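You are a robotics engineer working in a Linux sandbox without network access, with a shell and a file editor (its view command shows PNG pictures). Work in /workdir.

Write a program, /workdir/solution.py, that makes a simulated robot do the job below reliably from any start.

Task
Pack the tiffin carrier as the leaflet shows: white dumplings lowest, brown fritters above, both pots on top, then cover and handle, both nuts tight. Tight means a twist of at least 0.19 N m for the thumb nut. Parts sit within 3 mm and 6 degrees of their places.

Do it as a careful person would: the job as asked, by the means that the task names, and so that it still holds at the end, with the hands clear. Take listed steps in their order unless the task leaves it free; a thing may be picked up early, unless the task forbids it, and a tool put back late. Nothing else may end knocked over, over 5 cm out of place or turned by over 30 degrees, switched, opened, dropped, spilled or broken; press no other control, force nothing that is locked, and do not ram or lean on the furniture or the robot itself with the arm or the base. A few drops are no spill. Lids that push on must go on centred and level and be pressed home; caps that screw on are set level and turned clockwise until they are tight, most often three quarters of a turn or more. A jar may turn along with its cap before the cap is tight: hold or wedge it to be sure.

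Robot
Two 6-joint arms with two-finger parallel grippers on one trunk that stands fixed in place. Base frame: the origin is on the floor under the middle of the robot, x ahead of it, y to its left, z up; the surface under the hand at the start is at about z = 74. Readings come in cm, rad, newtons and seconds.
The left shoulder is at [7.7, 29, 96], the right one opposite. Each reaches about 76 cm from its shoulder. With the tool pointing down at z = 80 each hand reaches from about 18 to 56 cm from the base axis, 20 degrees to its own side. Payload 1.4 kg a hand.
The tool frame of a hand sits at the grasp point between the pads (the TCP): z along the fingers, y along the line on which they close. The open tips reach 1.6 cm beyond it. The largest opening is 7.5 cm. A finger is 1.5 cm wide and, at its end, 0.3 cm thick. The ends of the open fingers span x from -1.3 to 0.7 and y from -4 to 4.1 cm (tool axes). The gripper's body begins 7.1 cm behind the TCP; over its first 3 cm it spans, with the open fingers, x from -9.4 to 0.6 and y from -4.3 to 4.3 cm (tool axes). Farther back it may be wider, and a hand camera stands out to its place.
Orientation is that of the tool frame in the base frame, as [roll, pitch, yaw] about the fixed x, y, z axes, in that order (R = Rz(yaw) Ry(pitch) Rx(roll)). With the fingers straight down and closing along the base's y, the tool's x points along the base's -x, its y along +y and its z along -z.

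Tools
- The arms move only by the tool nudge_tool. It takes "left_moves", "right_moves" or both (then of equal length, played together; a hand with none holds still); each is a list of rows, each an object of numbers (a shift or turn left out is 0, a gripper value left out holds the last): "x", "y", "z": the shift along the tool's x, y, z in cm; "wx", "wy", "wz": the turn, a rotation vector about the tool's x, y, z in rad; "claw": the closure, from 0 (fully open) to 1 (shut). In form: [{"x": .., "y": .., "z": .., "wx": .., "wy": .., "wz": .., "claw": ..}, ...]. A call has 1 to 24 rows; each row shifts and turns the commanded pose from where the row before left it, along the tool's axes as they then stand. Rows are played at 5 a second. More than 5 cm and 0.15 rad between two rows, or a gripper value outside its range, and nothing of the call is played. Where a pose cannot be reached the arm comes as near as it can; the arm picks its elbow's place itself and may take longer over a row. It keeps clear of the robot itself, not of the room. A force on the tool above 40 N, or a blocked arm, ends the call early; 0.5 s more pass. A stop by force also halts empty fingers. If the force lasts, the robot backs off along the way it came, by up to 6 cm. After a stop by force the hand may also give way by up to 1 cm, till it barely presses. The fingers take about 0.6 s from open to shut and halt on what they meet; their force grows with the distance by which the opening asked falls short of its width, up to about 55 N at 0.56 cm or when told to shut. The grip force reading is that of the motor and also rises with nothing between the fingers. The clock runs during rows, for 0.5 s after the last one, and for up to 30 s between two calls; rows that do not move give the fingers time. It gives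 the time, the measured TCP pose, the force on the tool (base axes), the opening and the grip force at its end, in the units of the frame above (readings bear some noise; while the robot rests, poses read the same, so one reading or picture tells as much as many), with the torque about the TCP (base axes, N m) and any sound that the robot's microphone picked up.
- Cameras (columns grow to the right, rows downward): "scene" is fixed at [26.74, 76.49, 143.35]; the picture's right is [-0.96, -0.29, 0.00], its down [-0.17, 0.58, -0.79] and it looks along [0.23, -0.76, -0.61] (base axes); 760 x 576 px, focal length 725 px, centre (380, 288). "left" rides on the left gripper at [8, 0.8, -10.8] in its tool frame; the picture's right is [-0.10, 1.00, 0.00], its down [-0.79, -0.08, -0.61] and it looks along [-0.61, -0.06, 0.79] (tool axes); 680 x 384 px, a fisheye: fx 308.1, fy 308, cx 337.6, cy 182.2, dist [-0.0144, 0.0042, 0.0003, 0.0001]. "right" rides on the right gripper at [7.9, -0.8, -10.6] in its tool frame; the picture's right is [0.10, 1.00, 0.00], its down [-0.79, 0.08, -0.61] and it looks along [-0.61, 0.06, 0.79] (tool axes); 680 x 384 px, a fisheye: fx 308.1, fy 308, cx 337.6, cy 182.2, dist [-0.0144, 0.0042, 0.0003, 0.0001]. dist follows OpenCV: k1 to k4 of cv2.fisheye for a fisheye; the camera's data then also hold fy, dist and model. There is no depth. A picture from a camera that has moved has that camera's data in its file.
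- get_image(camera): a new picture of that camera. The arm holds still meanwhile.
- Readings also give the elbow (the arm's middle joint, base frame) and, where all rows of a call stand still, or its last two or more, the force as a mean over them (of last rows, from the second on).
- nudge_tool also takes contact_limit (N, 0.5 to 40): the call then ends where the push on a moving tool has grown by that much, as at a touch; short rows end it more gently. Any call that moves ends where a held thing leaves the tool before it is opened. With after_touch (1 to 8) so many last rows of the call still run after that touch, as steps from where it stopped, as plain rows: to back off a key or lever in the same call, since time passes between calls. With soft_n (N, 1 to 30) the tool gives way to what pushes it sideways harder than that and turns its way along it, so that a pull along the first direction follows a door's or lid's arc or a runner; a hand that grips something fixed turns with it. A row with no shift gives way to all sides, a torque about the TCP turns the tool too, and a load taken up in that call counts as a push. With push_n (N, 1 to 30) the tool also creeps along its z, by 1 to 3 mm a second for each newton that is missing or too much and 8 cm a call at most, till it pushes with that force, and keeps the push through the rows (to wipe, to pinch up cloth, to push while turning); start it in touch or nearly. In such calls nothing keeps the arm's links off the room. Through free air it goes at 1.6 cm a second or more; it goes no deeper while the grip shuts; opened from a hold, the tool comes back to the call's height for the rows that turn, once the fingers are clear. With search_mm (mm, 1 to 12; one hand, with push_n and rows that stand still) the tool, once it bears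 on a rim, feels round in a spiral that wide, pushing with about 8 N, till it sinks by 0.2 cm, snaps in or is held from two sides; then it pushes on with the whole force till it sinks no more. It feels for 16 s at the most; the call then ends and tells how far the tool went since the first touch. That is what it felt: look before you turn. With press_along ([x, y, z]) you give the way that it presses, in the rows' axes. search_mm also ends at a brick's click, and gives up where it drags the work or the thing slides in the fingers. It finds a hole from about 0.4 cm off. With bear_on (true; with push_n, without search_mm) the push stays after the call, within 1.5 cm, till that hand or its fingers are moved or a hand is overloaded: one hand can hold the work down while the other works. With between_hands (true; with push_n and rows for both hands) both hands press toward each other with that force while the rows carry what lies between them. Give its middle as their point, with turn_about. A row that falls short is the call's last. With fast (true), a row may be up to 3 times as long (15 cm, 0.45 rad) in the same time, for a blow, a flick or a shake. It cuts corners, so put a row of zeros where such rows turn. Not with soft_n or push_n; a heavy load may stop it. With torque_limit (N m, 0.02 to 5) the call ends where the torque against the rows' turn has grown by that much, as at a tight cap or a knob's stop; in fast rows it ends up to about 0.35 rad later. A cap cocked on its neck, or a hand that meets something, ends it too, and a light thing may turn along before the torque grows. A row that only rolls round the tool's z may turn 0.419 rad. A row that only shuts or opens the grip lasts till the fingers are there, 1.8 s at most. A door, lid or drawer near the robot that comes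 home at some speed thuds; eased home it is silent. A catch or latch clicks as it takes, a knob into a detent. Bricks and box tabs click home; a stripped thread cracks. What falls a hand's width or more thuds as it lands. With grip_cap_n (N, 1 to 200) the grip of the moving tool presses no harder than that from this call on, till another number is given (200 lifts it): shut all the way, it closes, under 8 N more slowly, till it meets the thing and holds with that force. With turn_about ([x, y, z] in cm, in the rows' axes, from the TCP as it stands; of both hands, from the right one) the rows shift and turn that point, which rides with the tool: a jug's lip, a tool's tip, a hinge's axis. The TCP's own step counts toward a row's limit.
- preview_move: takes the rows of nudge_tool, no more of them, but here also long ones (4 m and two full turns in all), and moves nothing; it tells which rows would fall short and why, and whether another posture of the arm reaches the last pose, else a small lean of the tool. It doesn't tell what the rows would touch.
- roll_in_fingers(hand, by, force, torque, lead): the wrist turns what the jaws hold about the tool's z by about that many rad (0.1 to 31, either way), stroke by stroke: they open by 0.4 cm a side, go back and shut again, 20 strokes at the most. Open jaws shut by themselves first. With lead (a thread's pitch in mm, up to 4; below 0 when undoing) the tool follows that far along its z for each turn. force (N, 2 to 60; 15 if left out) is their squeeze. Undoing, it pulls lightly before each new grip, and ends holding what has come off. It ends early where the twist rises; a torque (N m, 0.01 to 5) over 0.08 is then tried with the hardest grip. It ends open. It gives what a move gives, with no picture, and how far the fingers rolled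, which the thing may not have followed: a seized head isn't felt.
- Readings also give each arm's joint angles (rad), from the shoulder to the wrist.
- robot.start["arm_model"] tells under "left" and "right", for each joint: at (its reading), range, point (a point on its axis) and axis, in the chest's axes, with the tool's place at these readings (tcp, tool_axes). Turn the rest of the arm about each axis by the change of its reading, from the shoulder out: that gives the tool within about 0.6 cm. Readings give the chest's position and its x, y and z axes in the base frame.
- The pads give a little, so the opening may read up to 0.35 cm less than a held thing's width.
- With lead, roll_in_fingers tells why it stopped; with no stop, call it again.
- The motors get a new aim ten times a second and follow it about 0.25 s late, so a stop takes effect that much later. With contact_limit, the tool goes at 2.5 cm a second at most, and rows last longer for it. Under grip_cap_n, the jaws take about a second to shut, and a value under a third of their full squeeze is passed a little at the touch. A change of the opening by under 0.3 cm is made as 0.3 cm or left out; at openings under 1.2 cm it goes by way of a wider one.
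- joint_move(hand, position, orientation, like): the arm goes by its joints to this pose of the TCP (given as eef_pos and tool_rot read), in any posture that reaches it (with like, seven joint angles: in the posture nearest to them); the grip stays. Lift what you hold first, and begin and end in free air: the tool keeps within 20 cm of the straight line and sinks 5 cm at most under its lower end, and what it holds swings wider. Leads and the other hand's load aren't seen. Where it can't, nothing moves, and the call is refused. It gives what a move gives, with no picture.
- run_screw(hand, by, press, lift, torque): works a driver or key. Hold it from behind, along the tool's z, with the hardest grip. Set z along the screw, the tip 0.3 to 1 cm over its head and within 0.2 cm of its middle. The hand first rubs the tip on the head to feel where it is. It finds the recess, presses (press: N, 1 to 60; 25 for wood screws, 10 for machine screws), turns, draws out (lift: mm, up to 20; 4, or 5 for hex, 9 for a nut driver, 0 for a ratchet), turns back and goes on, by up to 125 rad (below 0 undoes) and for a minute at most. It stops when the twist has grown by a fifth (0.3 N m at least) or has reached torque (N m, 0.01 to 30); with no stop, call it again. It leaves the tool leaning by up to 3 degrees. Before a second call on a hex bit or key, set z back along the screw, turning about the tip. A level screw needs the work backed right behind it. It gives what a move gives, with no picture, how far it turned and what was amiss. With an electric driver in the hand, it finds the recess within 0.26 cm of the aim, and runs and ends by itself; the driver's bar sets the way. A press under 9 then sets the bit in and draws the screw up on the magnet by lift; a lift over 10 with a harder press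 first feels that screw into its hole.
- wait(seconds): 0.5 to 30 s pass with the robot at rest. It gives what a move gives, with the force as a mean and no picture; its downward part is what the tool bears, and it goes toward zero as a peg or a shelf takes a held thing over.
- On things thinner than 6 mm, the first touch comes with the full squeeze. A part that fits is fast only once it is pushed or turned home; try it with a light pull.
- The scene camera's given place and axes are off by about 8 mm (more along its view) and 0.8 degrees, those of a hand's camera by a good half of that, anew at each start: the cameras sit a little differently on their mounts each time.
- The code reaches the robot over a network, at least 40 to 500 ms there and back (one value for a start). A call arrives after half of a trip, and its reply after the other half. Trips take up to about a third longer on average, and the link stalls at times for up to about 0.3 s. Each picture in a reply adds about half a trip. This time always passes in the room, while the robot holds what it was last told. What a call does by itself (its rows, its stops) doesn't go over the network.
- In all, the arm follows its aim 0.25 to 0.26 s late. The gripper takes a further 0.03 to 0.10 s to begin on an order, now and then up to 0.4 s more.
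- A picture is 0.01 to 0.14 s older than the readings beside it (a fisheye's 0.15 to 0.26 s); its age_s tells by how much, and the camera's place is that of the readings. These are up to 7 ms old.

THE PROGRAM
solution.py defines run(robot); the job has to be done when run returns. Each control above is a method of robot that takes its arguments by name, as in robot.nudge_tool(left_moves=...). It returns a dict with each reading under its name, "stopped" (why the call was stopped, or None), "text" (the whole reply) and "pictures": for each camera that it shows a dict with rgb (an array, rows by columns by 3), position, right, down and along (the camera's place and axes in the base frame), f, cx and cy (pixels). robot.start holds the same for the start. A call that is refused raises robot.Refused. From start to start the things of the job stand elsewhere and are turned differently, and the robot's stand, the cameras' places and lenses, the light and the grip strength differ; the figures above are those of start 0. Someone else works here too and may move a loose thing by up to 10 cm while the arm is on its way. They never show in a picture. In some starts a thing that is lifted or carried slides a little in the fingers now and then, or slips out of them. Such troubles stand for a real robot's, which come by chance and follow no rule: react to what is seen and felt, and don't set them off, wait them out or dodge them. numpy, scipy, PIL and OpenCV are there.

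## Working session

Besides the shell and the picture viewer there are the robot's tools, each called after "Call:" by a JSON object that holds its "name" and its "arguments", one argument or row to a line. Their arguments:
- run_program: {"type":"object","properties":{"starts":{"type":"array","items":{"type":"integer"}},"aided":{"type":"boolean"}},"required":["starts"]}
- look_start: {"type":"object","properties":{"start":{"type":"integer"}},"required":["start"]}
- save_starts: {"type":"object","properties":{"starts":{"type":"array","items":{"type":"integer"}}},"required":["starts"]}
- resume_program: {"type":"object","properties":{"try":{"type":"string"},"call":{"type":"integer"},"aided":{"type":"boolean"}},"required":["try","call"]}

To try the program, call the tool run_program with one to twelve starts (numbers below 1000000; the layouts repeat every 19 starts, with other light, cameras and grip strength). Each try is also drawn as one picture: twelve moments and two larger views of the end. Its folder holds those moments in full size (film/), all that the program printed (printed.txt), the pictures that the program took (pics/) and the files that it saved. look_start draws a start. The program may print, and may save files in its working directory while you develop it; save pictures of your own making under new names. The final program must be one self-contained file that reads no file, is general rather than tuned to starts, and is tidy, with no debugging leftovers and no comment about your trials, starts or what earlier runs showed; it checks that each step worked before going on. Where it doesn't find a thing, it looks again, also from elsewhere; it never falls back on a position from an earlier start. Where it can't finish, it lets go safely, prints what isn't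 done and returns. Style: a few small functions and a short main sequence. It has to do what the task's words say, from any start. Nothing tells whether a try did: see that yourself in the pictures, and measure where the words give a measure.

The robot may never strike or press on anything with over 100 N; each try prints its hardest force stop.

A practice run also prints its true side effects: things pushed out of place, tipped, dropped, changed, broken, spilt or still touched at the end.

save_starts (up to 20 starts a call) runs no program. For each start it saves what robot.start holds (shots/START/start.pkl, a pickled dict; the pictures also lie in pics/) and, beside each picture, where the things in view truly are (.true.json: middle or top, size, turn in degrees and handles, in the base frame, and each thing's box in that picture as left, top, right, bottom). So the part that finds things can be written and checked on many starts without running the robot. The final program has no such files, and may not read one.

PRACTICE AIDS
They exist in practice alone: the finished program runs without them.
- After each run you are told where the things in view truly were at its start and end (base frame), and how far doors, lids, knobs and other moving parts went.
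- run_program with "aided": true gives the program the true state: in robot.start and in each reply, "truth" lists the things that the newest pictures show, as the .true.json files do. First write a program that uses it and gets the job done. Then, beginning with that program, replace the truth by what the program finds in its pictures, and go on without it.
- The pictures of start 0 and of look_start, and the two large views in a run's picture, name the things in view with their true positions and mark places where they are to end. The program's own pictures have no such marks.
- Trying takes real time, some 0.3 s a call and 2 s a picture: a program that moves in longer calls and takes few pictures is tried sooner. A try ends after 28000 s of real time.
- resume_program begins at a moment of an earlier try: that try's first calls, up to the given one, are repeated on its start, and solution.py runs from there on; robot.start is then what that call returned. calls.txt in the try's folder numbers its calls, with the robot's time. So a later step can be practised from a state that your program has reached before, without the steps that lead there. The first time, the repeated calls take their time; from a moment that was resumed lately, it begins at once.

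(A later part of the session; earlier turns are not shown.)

```bash
cd /workdir; ls; ls src tmp | head -120; wc -l src/*.py tmp/lib.py tmp/dev.py; cat tmp/mk.sh
```

```text
old
pics
runs
shots
solution.py
src
start0
tmp
src:
a_geometry.py
b_edges.py
c_calib.py
d_arm.py
e_plan.py
g_act.py
h_nuts.py
z_exp.py

tmp:
ba.py
ba2.py
ba3.py
cal0.pkl
dev.py
err0.pkl
fake.py
leaf.png
lib.py
meas.py
mk.py
mk.sh
nuts.png
sc0.png
sc1.png
sc2.png
sc3.png
sc4.png
sheet.png
sheet.py
t1.py
t10.py
t11.py
t12.py
t13.py
t14.py
t15.py
t16.py
t17.py
t18.py
t19.py
t2.py
t20.py
t21.py
t22.py
t23.py
t24.py
t25.py
t26.py
t27.py
t28.py
t29.py
t3.py
t30.py
t31.py
t32.py
t33.py
t34.py
t35.py
t4.py
t5.py
t6.py
t7.py
t8.py
t9.py
tune.py
vs.py
vz.py
x10.py
x11.py
x12.py
x13.py
x14.py
x15.py
x16.py
x5.py
x6.py
x7.py
x8.py
x9.py
  242 src/a_geometry.py
  175 src/b_edges.py
  106 src/c_calib.py
  140 src/d_arm.py
  164 src/e_plan.py
  261 src/g_act.py
  102 src/h_nuts.py
   75 src/z_exp.py
   32 tmp/lib.py
   53 tmp/dev.py
 1350 total
#!/bin/bash
cd /workdir; cat src/[a-y]_*.py src/z_exp.py tmp/lib.py tmp/$1.py > solution.py; python3 -m py_compile solution.py; rm -rf __pycache__
```

```bash
cd /workdir; cat src/a_geometry.py src/b_edges.py
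```

```text
"""Packs the three-tier tiffin carrier. Lengths are in cm, in the robot's base frame."""
import cv2
import numpy as np
from scipy.spatial import cKDTree
from scipy.spatial.transform import Rotation

UP = np.array([0.0, 0.0, 1.0])
ROD = 8.4       # from the carrier's middle to each rod


# ---------------------------------------------------------------- geometry

def rot(v):
    return cv2.Rodrigues(np.asarray(v, float))[0]


def rotvec(R):
    return Rotation.from_matrix(R).as_rotvec()


def norm(v):
    return np.linalg.norm(v, axis=-1)


def unit(v):
    return np.asarray(v, float) / (norm(v)[..., None] + 1e-12)


def pose(p=(0, 0, 0), R=np.eye(3)):
    T = np.eye(4)
    T[:3, :3], T[:3, 3] = R, p
    return T


def inv(T):
    return pose(-T[:3, :3].T @ T[:3, 3], T[:3, :3].T)


def apply(T, p):
    return np.asarray(p, float) @ T[:3, :3].T + T[:3, 3]


def step(x):
    """The pose that a shift and a rotation vector stand for."""
    return pose(x[:3], rot(x[3:]))


def twist(T):
    return np.r_[T[:3, 3], rotvec(T[:3, :3])]


def moved(T, shift):
    return pose(shift) @ T


def squared_up(M):
    u, _, vt = np.linalg.svd(M)
    return u @ vt


def yawed(degrees):
    return rot(UP * np.radians(degrees))


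def toward(degrees):
    return yawed(degrees)[:, 0]


def bearing(v):
    return np.degrees(np.arctan2(v[1], v[0]))


def wrap(degrees, period=360):
    return (degrees + period / 2) % period - period / 2


def tilt(T):
    return np.degrees(np.arccos(np.clip(T[2, 2], -1, 1)))


def aim(heading, lean, roll=0.0):
    """Tool axes: the fingers lean from straight down toward a heading and are then rolled."""
    return yawed(heading) @ rot([0, -np.radians(lean), 0]) @ np.diag([-1.0, 1, -1]) @ yawed(roll)


class Chain:
    """An arm's kinematics, with the errors that lie between its motors and its hand."""

    JOINTS = [0, 1, 3, 4, 5, 6]
    FLEX = np.radians([0.04, 0.04, 0.04, 0.4, 0.4, 0.4])    # per N m
    PLAY = np.radians(0.1)
    STIFFNESS = np.array([80, 80, 80, 10, 10, 10.0])        # of the motors, N m per rad
    STRETCHED = np.radians(30)                              # the least bend of the elbow
    TIP = np.array([0.03, 0.05, -0.2])                      # the pads' middle in the tool frame

    def __init__(self, start, side):
        model = start["arm_model"][side]
        chest = pose(start["chest position"], squared_up(np.array(start["chest axes"]).T))
        self.at = np.array(model["at"])[self.JOINTS]
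        self.limits = np.array(model["range"])[self.JOINTS]
        self.points = apply(chest, np.array(model["point"])[self.JOINTS])
        self.axes = unit(np.array(model["axis"])[self.JOINTS] @ chest[:3, :3].T)
        self.home = chest @ pose(model["tcp"], squared_up(np.array(model["tool_axes"]).T))
        self.base = self.points[0]
        self.camera = inv(read_pose(start, side)) @ camera_pose(start["pictures"][side])
        self.errors = np.zeros(15)      # joint offsets, shift of the base, camera mount
        self.level = np.eye(4)          # sets the arm's own frame upright on the table
        self.mass, self.centre = 0.0, np.zeros(3)   # of the load: kg, and its place in the tool frame

    def links(self, q):
        """The tool's pose, and a point on each joint's axis and its direction."""
        R, t, points, axes = np.eye(3), np.zeros(3), [], []
        for p, a, angle in zip(self.points, self.axes, q - self.at):
            points.append(R @ p + t)
            axes.append(R @ a)
            R = R @ rot(a * angle)
            t = points[-1] - R @ p
        return pose(t, R) @ self.home, np.array(points), np.array(axes)

    def fk(self, q):
        return self.links(q)[0]

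    def ik(self, T, q=None):
        """The motor angles at which the tool reads T, or None."""
        if q is None:
            swing = np.radians(bearing(T[:3, 3] - self.base)) * self.axes[0][2]
            q = np.array([swing, 0.7, 1.2, 0.5, 1.57, 0.0])
        weight = np.array([1, 1, 1, 20, 20, 20.0])
        for _ in range(30):
            now, points, axes = self.links(q)
            miss = weight * np.r_[T[:3, 3] - now[:3, 3], rotvec(T[:3, :3] @ now[:3, :3].T)]
            if np.abs(miss).max() < 0.003:
                return q
            J = np.c_[np.cross(axes, now[:3, 3] - points), axes].T * weight[:, None]
            change = np.linalg.solve(J.T @ J + 0.05 * np.eye(6), J.T @ miss)
            q = np.clip(q + change / max(1, np.abs(change).max() / 0.5), *self.limits.T)
        return None

    @staticmethod
    def torque(links, mass, place, last=5):
        """The torque of a weight on each joint."""
        return -0.0981 * mass * (np.cross(place - links[1], UP) * links[2]).sum(1) * (np.arange(6) <= last)

    def sag(self, q):
        """How far the arm's weight and its load bend each joint beyond its motor."""
        T, points, _ = links = self.links(q)
        weights = [(1.2, points[1:3].mean(0), 1), (1.0, points[2:4].mean(0), 2), (0.5, points[4], 3),
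                   (0.9, apply(T, [-4, 0, -12])), (self.mass, apply(T, self.centre))]
        torque = sum(self.torque(links, *weight) for weight in weights)
        return self.FLEX * torque + self.PLAY * np.tanh(torque / 0.02)

    def droop(self, q, mass=None):
        """How far the load, or another mass in its place, turns each motor from its command."""
        links = self.links(q)
        return self.torque(links, self.mass if mass is None else mass, apply(links[0], self.centre)) / self.STIFFNESS

    def flange(self, bent):
        return self.level @ moved(self.fk(bent + self.errors[:6]), self.errors[6:9])

    def hand(self, bent):
        """The true pose of the grasp point at these link angles."""
        return self.flange(bent) @ pose(Chain.TIP)

    def eye(self, bent):
        """The true pose of the hand's camera, and how it follows the joints and the errors."""
        T, points, axes = self.links(bent + self.errors[:6])
        T = T @ self.camera @ step(self.errors[9:])
        R = T[:3, :3]
        joints = np.c_[np.cross(axes, T[:3, 3] - points) @ R, axes @ R].T
        return self.level @ moved(T, self.errors[6:9]), np.c_[joints, np.r_[R.T, np.zeros((3, 3))], np.eye(6)]

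    def motors(self, T, near=None):
        """The motor angles that bring the true grasp point to T, or None."""
        q = self.ik(moved(inv(self.level) @ T @ pose(-Chain.TIP), -self.errors[6:9]),
                    None if near is None else near + self.errors[:6])
        if q is None:
            return None
        q = q - self.errors[:6]
        q = q - self.sag(q)
        return q if q[2] > self.STRETCHED and np.all((q > self.limits[:, 0]) & (q < self.limits[:, 1])) else None


def read_pose(reply, side):
    return pose(reply[side + "_eef_pos"], Rotation.from_euler("xyz", reply[side + "_tool_rot"]).as_matrix())


def camera_pose(picture):
    return pose(picture["position"], squared_up(np.array([picture[k] for k in ("right", "down", "along")]).T))


class View:
    """A picture of a hand's fisheye camera, and where it was taken from."""

    def __init__(self, picture, chain, bent, opening):
        self.rgb, self.chain, self.bent, self.opening = picture["rgb"], chain, bent, opening
        self.f, self.centre, self.k = picture["f"], np.array([picture["cx"], picture["cy"]]), picture["dist"]
        self.slack = np.zeros(6)
        self.update()
        self.mask = self.clear()
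        lab = cv2.cvtColor(cv2.GaussianBlur(self.rgb.astype(np.float32) / 255, (0, 0), 0.6), cv2.COLOR_RGB2Lab)
        self.tones = np.dstack([lab[..., 0], 1.5 * cv2.GaussianBlur(lab[..., 1:], (0, 0), 0.6)])

    def update(self):
        self.T, self.jacobian = self.chain.eye(self.bent + self.slack)
        self.hand = self.chain.hand(self.bent + self.slack)

    def bend(self, angle):
        k, s = self.k, angle * angle
        return angle * (1 + s * (k[0] + s * (k[1] + s * (k[2] + s * k[3]))))

    def lens(self, p):
        r = np.hypot(p[..., 0], p[..., 1]) + 1e-9
        return self.centre + p[..., :2] * (self.f * self.bend(np.arctan2(r, p[..., 2])) / r)[..., None]

    def pixel(self, p):
        return self.lens(apply(inv(self.T), p))

    def ray(self, pixel):
        d = (np.asarray(pixel, float) - self.centre) / self.f
        r = norm(d) + 1e-9
        angle = r
        for _ in range(4):
            angle = angle + r - self.bend(angle)
        d = np.concatenate([d * (np.sin(angle) / r)[..., None], np.cos(angle)[..., None]], -1)
        return d @ self.T[:3, :3].T

    def on_level(self, pixel, z):
        d = self.ray(pixel)
        return self.T[:3, 3] + d * ((z - self.T[2, 3]) / d[..., 2])[..., None]

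    def clear(self):
        """Mask of the pixels that show the room, not the hand."""
        mask = np.zeros(self.rgb.shape[:2], np.uint8)
        cv2.circle(mask, tuple(self.centre.round().astype(int)), int(1.07 * self.f), 1, -1)
        y = self.opening / 2
        solids = [[(0.7, s * (y - 0.1), 1.7), (0.7, s * (y + 0.4), 1.7), (-0.6, s * (y - 0.1), 1.7),
                   (0.7, s * (y + 2.3), -3.6), (0.7, s * (y + 2.3), -8), (-8, s * (y - 0.1), -8)] for s in (1, -1)]
        solids.append([(x, y, z) for x in (0.7, -2) for y in (-4.6, 0, 4.6) for z in (-4.8, -12)])
        for solid in solids:
            corners = self.pixel(apply(self.hand, solid))
            cv2.fillConvexPoly(mask, cv2.convexHull(corners.round().astype(np.int32)), 0)
        return mask


# ---------------------------------------------------------------- outlines of the things
# An outline has one row a point: place, tangent, and the sign of its edge (0: either way).

def ring(r, z, at=(0, 0), n=48, arc=(0, 360), sign=0):
    a = np.radians(arc[0] + (np.arange(n) + 0.5) / n * (arc[1] - arc[0]))
    out = np.c_[np.cos(a), np.sin(a), 0 * a]
    return np.c_[[*at, z] + r * out, np.cross(UP, out), np.full(n, sign)]


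def stroke(a, b, n=4, sign=0):
    a, b = np.array(a, float), np.array(b, float)
    return np.c_[a + (np.arange(n)[:, None] + 0.5) / n * (b - a), np.tile(unit(b - a), (n, 1)), np.full(n, sign)]


def facing(outline, eye, slope=0.0):
    """The part of a level outline whose outer side, rising inward by a slope, is turned to the eye."""
    normal = np.cross(outline[:, 3:6], UP) + slope * UP
    return outline[(normal * unit(eye - outline[:, :3])).sum(1) > 0.05]


def flanks(a, b, r, eye, n=4, sign=0):
    """The two edges of a round bar."""
    lines = np.r_[stroke(a, b, n, sign), stroke(b, a, n, sign)]
    sight = np.cross(lines[:, 3:6], eye - lines[:, :3])
    slant = np.minimum(r / norm(sight), 1)[:, None]
    lines[:, :3] += r * (np.sqrt(1 - slant ** 2) * unit(sight) + slant * unit(np.cross(sight, lines[:, 3:6])))
    return lines


def both(outline):
    """An outline, and the same turned half round."""
    return np.r_[outline, outline * [-1, -1, 1, -1, -1, 1, 1]]


def past(outline, eye, r, low, high):
    """The part of an outline that a tube round the z axis does not hide."""
    p, d = outline[:, :3], eye - outline[:, :3]
    a, b, c = (d[:, :2] ** 2).sum(1), (p[:, :2] * d[:, :2]).sum(1), (p[:, :2] ** 2).sum(1) - r * r
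    root = np.sqrt(np.maximum(b * b - a * c, 0))
    t = np.array([-b - root, -b + root]) / a
    z = p[:, 2] + t * d[:, 2]
    return outline[~((root > 0) & (t > 0) & (t < 1) & (z > low) & (z < high)).any(0)]


def lugs(z, half=1.1, end=9.52, corner=1.0):
    x = end - corner
    return both(np.r_[stroke([7.2, -half, z], [x, -half, z]), stroke([x, half, z], [7.2, half, z]),
                      ring(corner, z, (x, corner - half), 4, (-90, 0)), ring(corner, z, (x, half - corner), 4, (0, 90)),
                      stroke([end, -0.4, z], [end, 0.4, z], 2)])


def eyelets(top, low, eye):
    return np.r_[lugs(top), facing(lugs(low), eye), both(ring(0.38, top, (ROD, 0), 12))]


def clipped(outline):
    """A disc's edge without the stretches where its lugs join it."""
    return outline[abs(outline[:, 1]) > 1.5]


def tier_outline(eye):
    return np.r_[ring(6.76, 4.55, n=72), facing(ring(7.08, 4.36, n=72), eye, 1), facing(ring(7, 0.05, n=72), eye),
                 flanks([0, 0, 0.4], [0, 0, 4.2], 6.99, eye, 6), past(eyelets(3.72, 3.33, eye), eye, 7.05, 0, 4.55)]


def rods_outline(eye, low=1.0):
    return np.concatenate([flanks([x, 0, low], [x, 0, 16.7], 0.27, eye, int(34 - 2 * low)) for x in (ROD, -ROD)])


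def carrier_outline(eye):
    return np.r_[clipped(ring(7.06, 0.6, n=72)), lugs(0.6, 1.27, 9.52, 0.8), rods_outline(eye)]


def cover_outline(eye):
    return np.r_[clipped(ring(7, 0.56, n=72)), facing(clipped(ring(7.03, 0.08, n=72)), eye), eyelets(0.4, 0, eye),
                 ring(1.035, 2.35, n=16), facing(ring(1.035, 1.28, n=16), eye), flanks([0, 0, 1.4], [0, 0, 2.2], 1.05, eye, 2)]


def handle_outline(eye):
    def feet(z):
        corners = [(6.8, 1.15), (6.8, 1.6), (3.6, 1.6), (3.6, -1.6), (6.8, -1.6), (6.8, -1.15)]
        return both(np.concatenate([stroke([*a, z], [*b, z], n) for a, b, n in zip(corners, corners[1:], (2, 5, 6, 5, 2))]))
    bow = [(4.57, 0.6), (4.38, 2.1), (4.19, 3.6), (3.93, 4.46), (3.1, 4.74)]
    bows = [flanks([s * a, 0, b], [s * c, 0, d], 0.38, eye, 3) for (a, b), (c, d) in zip(bow, bow[1:]) for s in (1, -1)]
    end = ring(0.74, 2.6 * np.sign(eye[0]), (4.77, 0), 12)[:, [2, 1, 0, 5, 4, 3, 6]]
    return np.concatenate([eyelets(0.46, 0, eye), feet(0.41), facing(feet(0), eye), *bows, end,
                           flanks([-2.6, 0, 4.77], [2.6, 0, 4.77], 0.775, eye, 10)])


def drum(r, low, high, eye, n=32):
    ends = [ring(r, z, n=n) if open_to_view else facing(ring(r, z, n=n), eye)
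            for z, open_to_view in ((high, eye[2] > high), (low, eye[2] < low))]
    return np.concatenate(ends + [flanks([0, 0, low], [0, 0, high], r, eye, 2)])


def pot_outline(eye):
    return np.r_[drum(2.44, 2.7, 3.57, eye), facing(ring(2.35, 0.1, n=16), eye), flanks([0, 0, 0.2], [0, 0, 2.4], 2.35, eye)]


def nut_outline(eye):
    hub = np.r_[facing(ring(0.72, 0, n=16), eye), flanks([0, 0, 0], [0, 0, 0.46], 0.72, eye, 2)]
    return np.r_[drum(1.29, 0.46, 1.6, eye, 32), past(np.r_[hub, ring(0.27, 1.6, n=8)], eye, 1.29, 0.46, 1.6)]


def ball_outline(eye):
    sight = eye - [0, 0, 1.65]
    slant = 1.75 / norm(sight)
    R = Rotation.align_vectors([sight], [UP])[0].as_matrix()
    o = ring(1.75 * np.sqrt(1 - slant ** 2), 1.75 * slant, n=40)
    return np.c_[o[:, :3] @ R.T + [0, 0, 1.65], o[:, 3:6] @ R.T, o[:, 6]]


# ---------------------------------------------------------------- fitting outlines to edges

def sample(image, pixel):
    flat = pixel.reshape(-1, pixel.shape[-2], 2).astype(np.float32)
    return cv2.remap(image, flat, None, cv2.INTER_LINEAR).reshape(pixel.shape[:-1] + image.shape[2:])


def edges(view, points, tangents, signs, reach):
    """For points of an outline: pixel, normal, offset of the best edge along it, and its strength.

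    A sign of +1 asks for an edge that is brighter on the outline's left side, seen from the camera."""
    at = view.pixel(points)
    along = unit(view.pixel(points + 0.01 * tangents) - at)
    normal = np.c_[along[:, 1], -along[:, 0]]
    steps = np.arange(-reach - 1, reach + 1.01, 0.5)
    line = at[:, None] + steps[:, None] * normal[:, None]
    profile = sum(sample(view.tones, line + k * along[:, None]) for k in (-1, 0, 1)) / 3
    slope = profile[:, 2:] - profile[:, :-2]
    power = np.where(signs[:, None] == 0, norm(slope), np.maximum(0, slope[..., 0] * signs[:, None]))
    middle, offsets = power[:, 1:-1], steps[2:-2]
    peaks = (middle >= power[:, :-2]) & (middle >= power[:, 2:])
    best = (peaks * np.sqrt(middle) * np.exp(-(offsets / reach) ** 2)).argmax(1)
    a, b, c = (power[np.arange(len(at)), best + k] for k in (0, 1, 2))
    offset = offsets[best] + 0.5 * np.clip((a - c) / (2 * (a - 2 * b + c) - 1e-6), -0.5, 0.5)
    return at, normal, offset, b * peaks[np.arange(len(at)), best]


def trace(shape, T, view, reach):
    """Offsets of the edges near an outline at T, their strengths, and how they follow the pose."""
    o = shape(apply(inv(T), view.T[:3, 3]))
    points = apply(T, o[:, :3])
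    at, normal, offset, strength = edges(view, points, o[:, 3:6] @ T[:3, :3].T, o[:, 6], reach)
    slope = np.stack([((view.pixel(points + 1e-3 * e) - at) * normal).sum(1) / 1e-3 for e in T[:3, :3].T], 1)
    shown = sample(view.mask, at[None])[0] == 1
    return offset[shown], strength[shown], np.c_[slope, np.cross(o[:, :3], slope)][shown]


def fit(shape, guess, views, spread, reaches=(8, 5, 3, 2, 2), start=np.zeros(6)):
    """The pose that lays an outline on the views' edges, and the share of it that finds one.

    The spread tells how far it may lie from the guess: along its axes in cm, then about them in degrees."""
    spread = np.r_[spread[:3], np.radians(spread[3:])]
    T, prior = guess @ step(start * spread), spread ** -2.0
    for reach in reaches:
        offset, strength, J = map(np.concatenate, zip(*(trace(shape, T, view, reach) for view in views)))
        x, away = np.zeros(6), twist(inv(guess) @ T)
        for _ in range(6):
            weight = np.clip(strength / 4 - 0.3, 0, 1) / (1 + ((offset - J @ x) / (0.3 * reach)) ** 2) * 4 / reach ** 2
            x = np.linalg.solve(J.T @ (J * weight[:, None]) + np.diag(prior), J.T @ (weight * offset) - prior * away)
        T = T @ step(x)
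    return T, ((abs(offset - J @ x) < 1) & (strength > 2.5)).sum() / max(len(offset), 20)


def search(shape, guess, views, spread, enough=0.75, tries=16):
    """The best of fits from several starts."""
    found = []
    for start in np.r_[np.zeros((1, 6)), np.random.default_rng(0).normal(size=(tries - 1, 6))]:
        found.append(fit(shape, guess, views, spread, (12, 8, 5, 3, 2, 2), start))
        if found[-1][1] > enough:
            break
    return max(found, key=lambda f: f[1])
```

```bash
cd /workdir; cat src/c_calib.py src/d_arm.py
```

```text
# ---------------------------------------------------------------- calibration on the leaflet

class Landmarks:
    """Points of the leaflet's print. They tell where a hand's camera truly is."""

    SLACK = np.radians([0.06, 0.04, 0.04, 0.08, 0.12, 0.12])
    ERRORS = np.r_[np.radians([0.3, 0.5, 0.7, 3, 2, 3]), [1.2] * 3, [0.8] * 3, np.radians([0.6] * 3)]
    CELL = 0.12

    def __init__(self, foot):
        slope = np.array([0.5, 0, 0.866])
        self.sheet = pose(foot + [0, 34, 0] - 3 * slope, np.c_[[0, -1, 0], slope, np.cross([0, -1, 0], slope)])
        self.sift = cv2.SIFT_create(contrastThreshold=0.02)
        self.flat, self.looks, self.points = np.zeros((0, 2)), np.zeros((0, 128), np.float32), np.zeros((0, 3))
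        self.seen = []      # view, indices of points, pixels

    def features(self, view):
        """Places on the sheet, pixels and descriptors, from the picture as seen square on."""
        u, v = np.meshgrid(np.arange(0, 68, self.CELL), np.arange(0, 38, self.CELL))
        pixel = view.pixel(apply(self.sheet, np.stack([u, v, 0 * u], -1))).astype(np.float32)
        image = cv2.remap(cv2.cvtColor(view.rgb, cv2.COLOR_RGB2GRAY), pixel, None, cv2.INTER_CUBIC)
        clear = cv2.remap(view.clear(), pixel, None, cv2.INTER_NEAREST)
        keys = list({k.pt: k for k in self.sift.detect(image, cv2.erode(clear, np.ones((7, 7))))
                     if k.size < 14}.values())
        for k in keys:
            k.angle = 0
        keys, looks = self.sift.compute(image, keys)
        flat = (np.array([k.pt for k in keys]).reshape(-1, 2) - 0.25) * self.CELL
        return flat, view.pixel(apply(self.sheet, np.c_[flat, 0 * flat[:, 0]])), looks

    def distances(self, looks):
        squares = (looks ** 2).sum(1)[:, None] + (self.looks ** 2).sum(1) - 2 * looks @ self.looks.T
        return np.sqrt(np.maximum(squares, 0))

    def link(self, view, flat, pixel, looks):
        """Ties a view's features to those of the views before it."""
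        new = np.ones(len(flat), bool)
        if self.seen:
            far = self.distances(looks)
            best = far.argmin(1)
            rival = np.where(norm(self.flat[best][:, None] - self.flat) < 0.4, 1e4, far).min(1)
            good = np.flatnonzero((far.min(1) < np.minimum(230, 0.8 * rival))
                                  & (far.argmin(0)[best] == np.arange(len(flat))))
            H, kept = cv2.findHomography(flat[good], self.flat[best[good]], cv2.RANSAC, 0.25) \
                if len(good) >= 12 else (None, None)
            if H is None or kept.sum() < 12:
                return
            good = good[kept.ravel() > 0]
            self.seen.append((view, best[good], pixel[good]))
            flat, new[good] = cv2.perspectiveTransform(flat[None], H)[0], False
        if len(self.flat) < 2500:
            self.seen.append((view, len(self.flat) + np.arange(new.sum()), pixel[new]))
            self.flat, self.looks = np.r_[self.flat, flat[new]], np.r_[self.looks, looks[new]]

    def learn(self, views):
        found = [(v, *self.features(v)) for v in views]
        for view, flat, pixel, looks in sorted(found, key=lambda f: -len(f[1])):
            if len(flat) >= 20:
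                self.link(view, flat, pixel, looks)
        keep = np.bincount(np.concatenate([i for _, i, _ in self.seen])) >= 3
        self.seen = [(v, (np.cumsum(keep) - 1)[i[keep[i]]], p[keep[i]]) for v, i, p in self.seen]
        self.looks, self.flat = self.looks[keep], self.flat[keep]
        self.points = apply(self.sheet, np.c_[self.flat, 0 * self.flat[:, 0]])

    @staticmethod
    def misses(view, points, pixel, reach):
        """Weighted pixel errors, and how they follow the camera's pose and the points."""
        local = apply(inv(view.T), points)
        at = view.lens(local)
        D = np.stack([(view.lens(local + 1e-4 * e) - at) / 1e-4 for e in np.eye(3)], -1)
        weight = 1 / np.sqrt(1 + (norm(pixel - at) / reach) ** 2)[:, None] / 0.5
        D = D * weight[..., None]
        return (pixel - at) * weight, np.concatenate([-D, np.cross(D, local[:, None])], -1), D @ view.T[:3, :3].T

    def adjust(self, views, reaches):
        """Bundle adjustment of the arms' errors, each view's slack and the points."""
        chains = list({id(v.chain): v.chain for v in views}.values())
        first = 15 * len(chains)
        prior = np.r_[np.tile(self.ERRORS, len(chains)), np.tile(self.SLACK, len(views))] ** -2.0
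        for reach in reaches:
            x = np.concatenate([c.errors for c in chains] + [v.slack for v in views])
            A, a = np.diag(prior), -prior * x
            B = np.zeros((len(x), len(self.points), 3))
            C, c = np.tile(np.eye(3) * 1e-2, (len(self.points), 1, 1)), np.zeros((len(self.points), 3))
            for view, i, pixel in self.seen:
                miss, by_pose, by_point = self.misses(view, self.points[i], pixel, reach)
                J = by_pose @ np.c_[view.jacobian, view.jacobian[:, :6]]
                own = np.r_[15 * chains.index(view.chain) + np.arange(15),
                            first + 6 * views.index(view) + np.arange(6)]
                A[np.ix_(own, own)] += np.einsum("nij,nik->jk", J, J)
                a[own] += np.einsum("nij,ni->j", J, miss)
                B[np.ix_(own, i)] += np.einsum("nij,nik->jnk", J, by_point)
                C[i] += np.einsum("nij,nik->njk", by_point, by_point)
                c[i] += np.einsum("nij,ni->nj", by_point, miss)
            C = np.linalg.inv(C)
            BC = np.einsum("apk,pkl->apl", B, C).reshape(len(x), -1)
            change = np.linalg.solve(A - BC @ B.reshape(len(x), -1).T, a - BC @ c.ravel())
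            self.points += np.einsum("pkl,pl->pk", C, c - np.einsum("apk,a->pk", B, change))
            x += change
            for k, chain in enumerate(chains):
                chain.errors = x[15 * k:15 * k + 15]
            for k, view in enumerate(views):
                view.slack = x[first + 6 * k:first + 6 * k + 6]
                view.update()


# ---------------------------------------------------------------- moving an arm

class Trouble(Exception):
    """A step did not work; it may be tried again."""


def between(A, B, share):
    return A @ step(twist(inv(A) @ B) * share)


class Arm:
    """An arm that is moved by the true pose of its grasp point."""

    def __init__(self, robot, side):
        self.robot, self.side, self.chain = robot, side, Chain(robot.start, side)
        self.swing = self.chain.at[0]
        self.take(robot.start)
        self.aimed = self.q

    def take(self, reply):
        angles = np.array(reply[self.side + "_joint angles"])[Chain.JOINTS]
        q = self.chain.ik(read_pose(reply, self.side), angles)
        self.q = angles if q is None else q
        self.swing = np.clip(self.swing, self.q[0] - Chain.PLAY, self.q[0] + Chain.PLAY)
        self.width, self.reply = reply[self.side + "_gripper_width"], reply

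    @property
    def bent(self):
        return np.r_[self.swing, (self.q + self.chain.sag(self.q))[1:]]

    @property
    def T(self):
        return self.chain.hand(self.bent)

    @property
    def lag(self):
        """How far the motors trail their command, by friction or by what the hand touches."""
        return self.aimed + self.chain.droop(self.q) - self.q

    def heading(self, p):
        return bearing(p - self.chain.base)

    def at(self, p, lean, turn=0, roll=0):
        return pose(p, aim(self.heading(p) + turn, lean, roll))

    def motors(self, T, near=None):
        """The motor angles for a pose, which is drawn in if it lies just beyond the arm's reach."""
        for back in (0, 0.4, 0.8, 1.4, 2, 3, 4.5):
            q = self.chain.motors(moved(T, -back * toward(self.heading(T[:3, 3]))), near)
            if q is not None:
                return q
        raise Trouble(f"the {self.side} arm does not reach {T[:3, 3].round(1)}")

    def send(self, rows, **options):
        reply = self.robot.nudge_tool(**{self.side + "_moves": rows}, **options)
        self.take(reply)
        if reply["stopped"] or "out of reach" in reply["text"]:
            self.aimed = self.q
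            raise Trouble(reply["stopped"] or f"the {self.side} arm fell short")

    def play(self, angles, pace, **options):
        """Commands motor angles one after the other, with straight rows between them."""
        command, rows = self.chain.fk(self.aimed), []
        for A, B in zip([self.aimed] + angles, angles):
            A, B = self.chain.fk(A), self.chain.fk(B)
            way = twist(inv(A) @ B)
            n = int(max(norm(way[:3]) / pace, norm(way[3:]) / 0.14)) + 1
            for k in range(1, n + 1):
                row = twist(inv(command) @ between(A, B, k / n))
                row = np.r_[row[:3].round(2), row[3:].round(4)]
                command = command @ step(row)
                rows.append(dict(zip(("x", "y", "z", "wx", "wy", "wz"), row.tolist())))
        self.aimed = angles[-1]
        for k in range(0, len(rows), 24):
            self.send(rows[k:k + 24], **options)

    def go(self, T, pace=4.5):
        """Swings to a pose by the joints, eased in and out."""
        q = self.motors(T)
        fine = np.linspace(self.aimed, q - self.chain.droop(q), 13)
        poses = [self.chain.fk(q) for q in fine]
        steps = np.array([twist(inv(A) @ B) for A, B in zip(poses, poses[1:])])
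        way = np.r_[0, np.cumsum(np.maximum(norm(steps[:, :3]) / pace, norm(steps[:, 3:]) / 0.135) + 1e-6)]
        shares = np.linspace(0, 1, int(1.35 * way[-1]) + 4)[1:]
        shares = way[-1] * (0.4 * shares + 0.3 * (1 - np.cos(np.pi * shares)))
        self.play(list(np.array([np.interp(shares, way, q) for q in fine.T]).T), 4.8)

    def anchor(self):
        """Gives the command once more as a whole pose, since rows only add to it and their errors pile up."""
        T = self.chain.fk(self.aimed)
        try:
            self.take(self.robot.joint_move(hand=self.side, position=T[:3, 3].tolist(), like=np.insert(self.aimed, 2, 0).tolist(),
                                            orientation=Rotation.from_matrix(T[:3, :3]).as_euler("xyz").tolist()))
        except self.robot.Refused as e:
            print('   anchor refused',e)

    def line(self, *stops, lag=0, pace=1.5, **options):
        """Moves through poses in straight lines, with the command ahead by a lag."""
        offset = self.q - self.bent + self.chain.sag(self.bent)
        angles = [self.motors(T, self.q) + offset for T in stops]
        self.play([q - self.chain.droop(q) + lag for q in angles], pace, **options)

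    def settle(self, T, within=0.08, tries=5, play=0.15):
        """Works off what friction leaves between the hand and T; the height may be off by some play."""
        for _ in range(tries):
            goal = moved(T, UP * np.clip(self.T[2, 3] - T[2, 3], -play, play))
            miss = twist(inv(self.T) @ goal)
            if max(norm(miss[:3]), 8 * norm(miss[3:])) < within:
                break
            self.line(goal, lag=np.clip(self.lag, -0.025, 0.025))

    def bear(self, mass, centre=np.zeros(3)):
        """Takes up a load, or gives it off, where the hand is."""
        change, self.chain.mass, self.chain.centre = abs(mass - self.chain.mass), mass, centre
        if change > 0.03:
            self.play([self.q - self.chain.droop(self.q)], 0.8)

    def push(self, force):
        """The lag with which the hand presses straight down on its load."""
        return self.chain.droop(self.q, force / 9.81)

    def open(self, width):
        self.send([{"claw": float(np.clip(1 - width / 7.5, 0, 1))}])

    def shut(self, force):
        self.send([{"claw": 1.0}], grip_cap_n=force)

    def rest(self):
        for _ in range(4):
            before = self.q
            self.take(self.robot.wait(seconds=0.5))
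            if abs(self.q - before).max() < 0.002:
                break

    def look(self):
        self.rest()
        picture = self.robot.get_image(camera=self.side)["pictures"][self.side]
        return View(picture, self.chain, self.bent, self.width)
```

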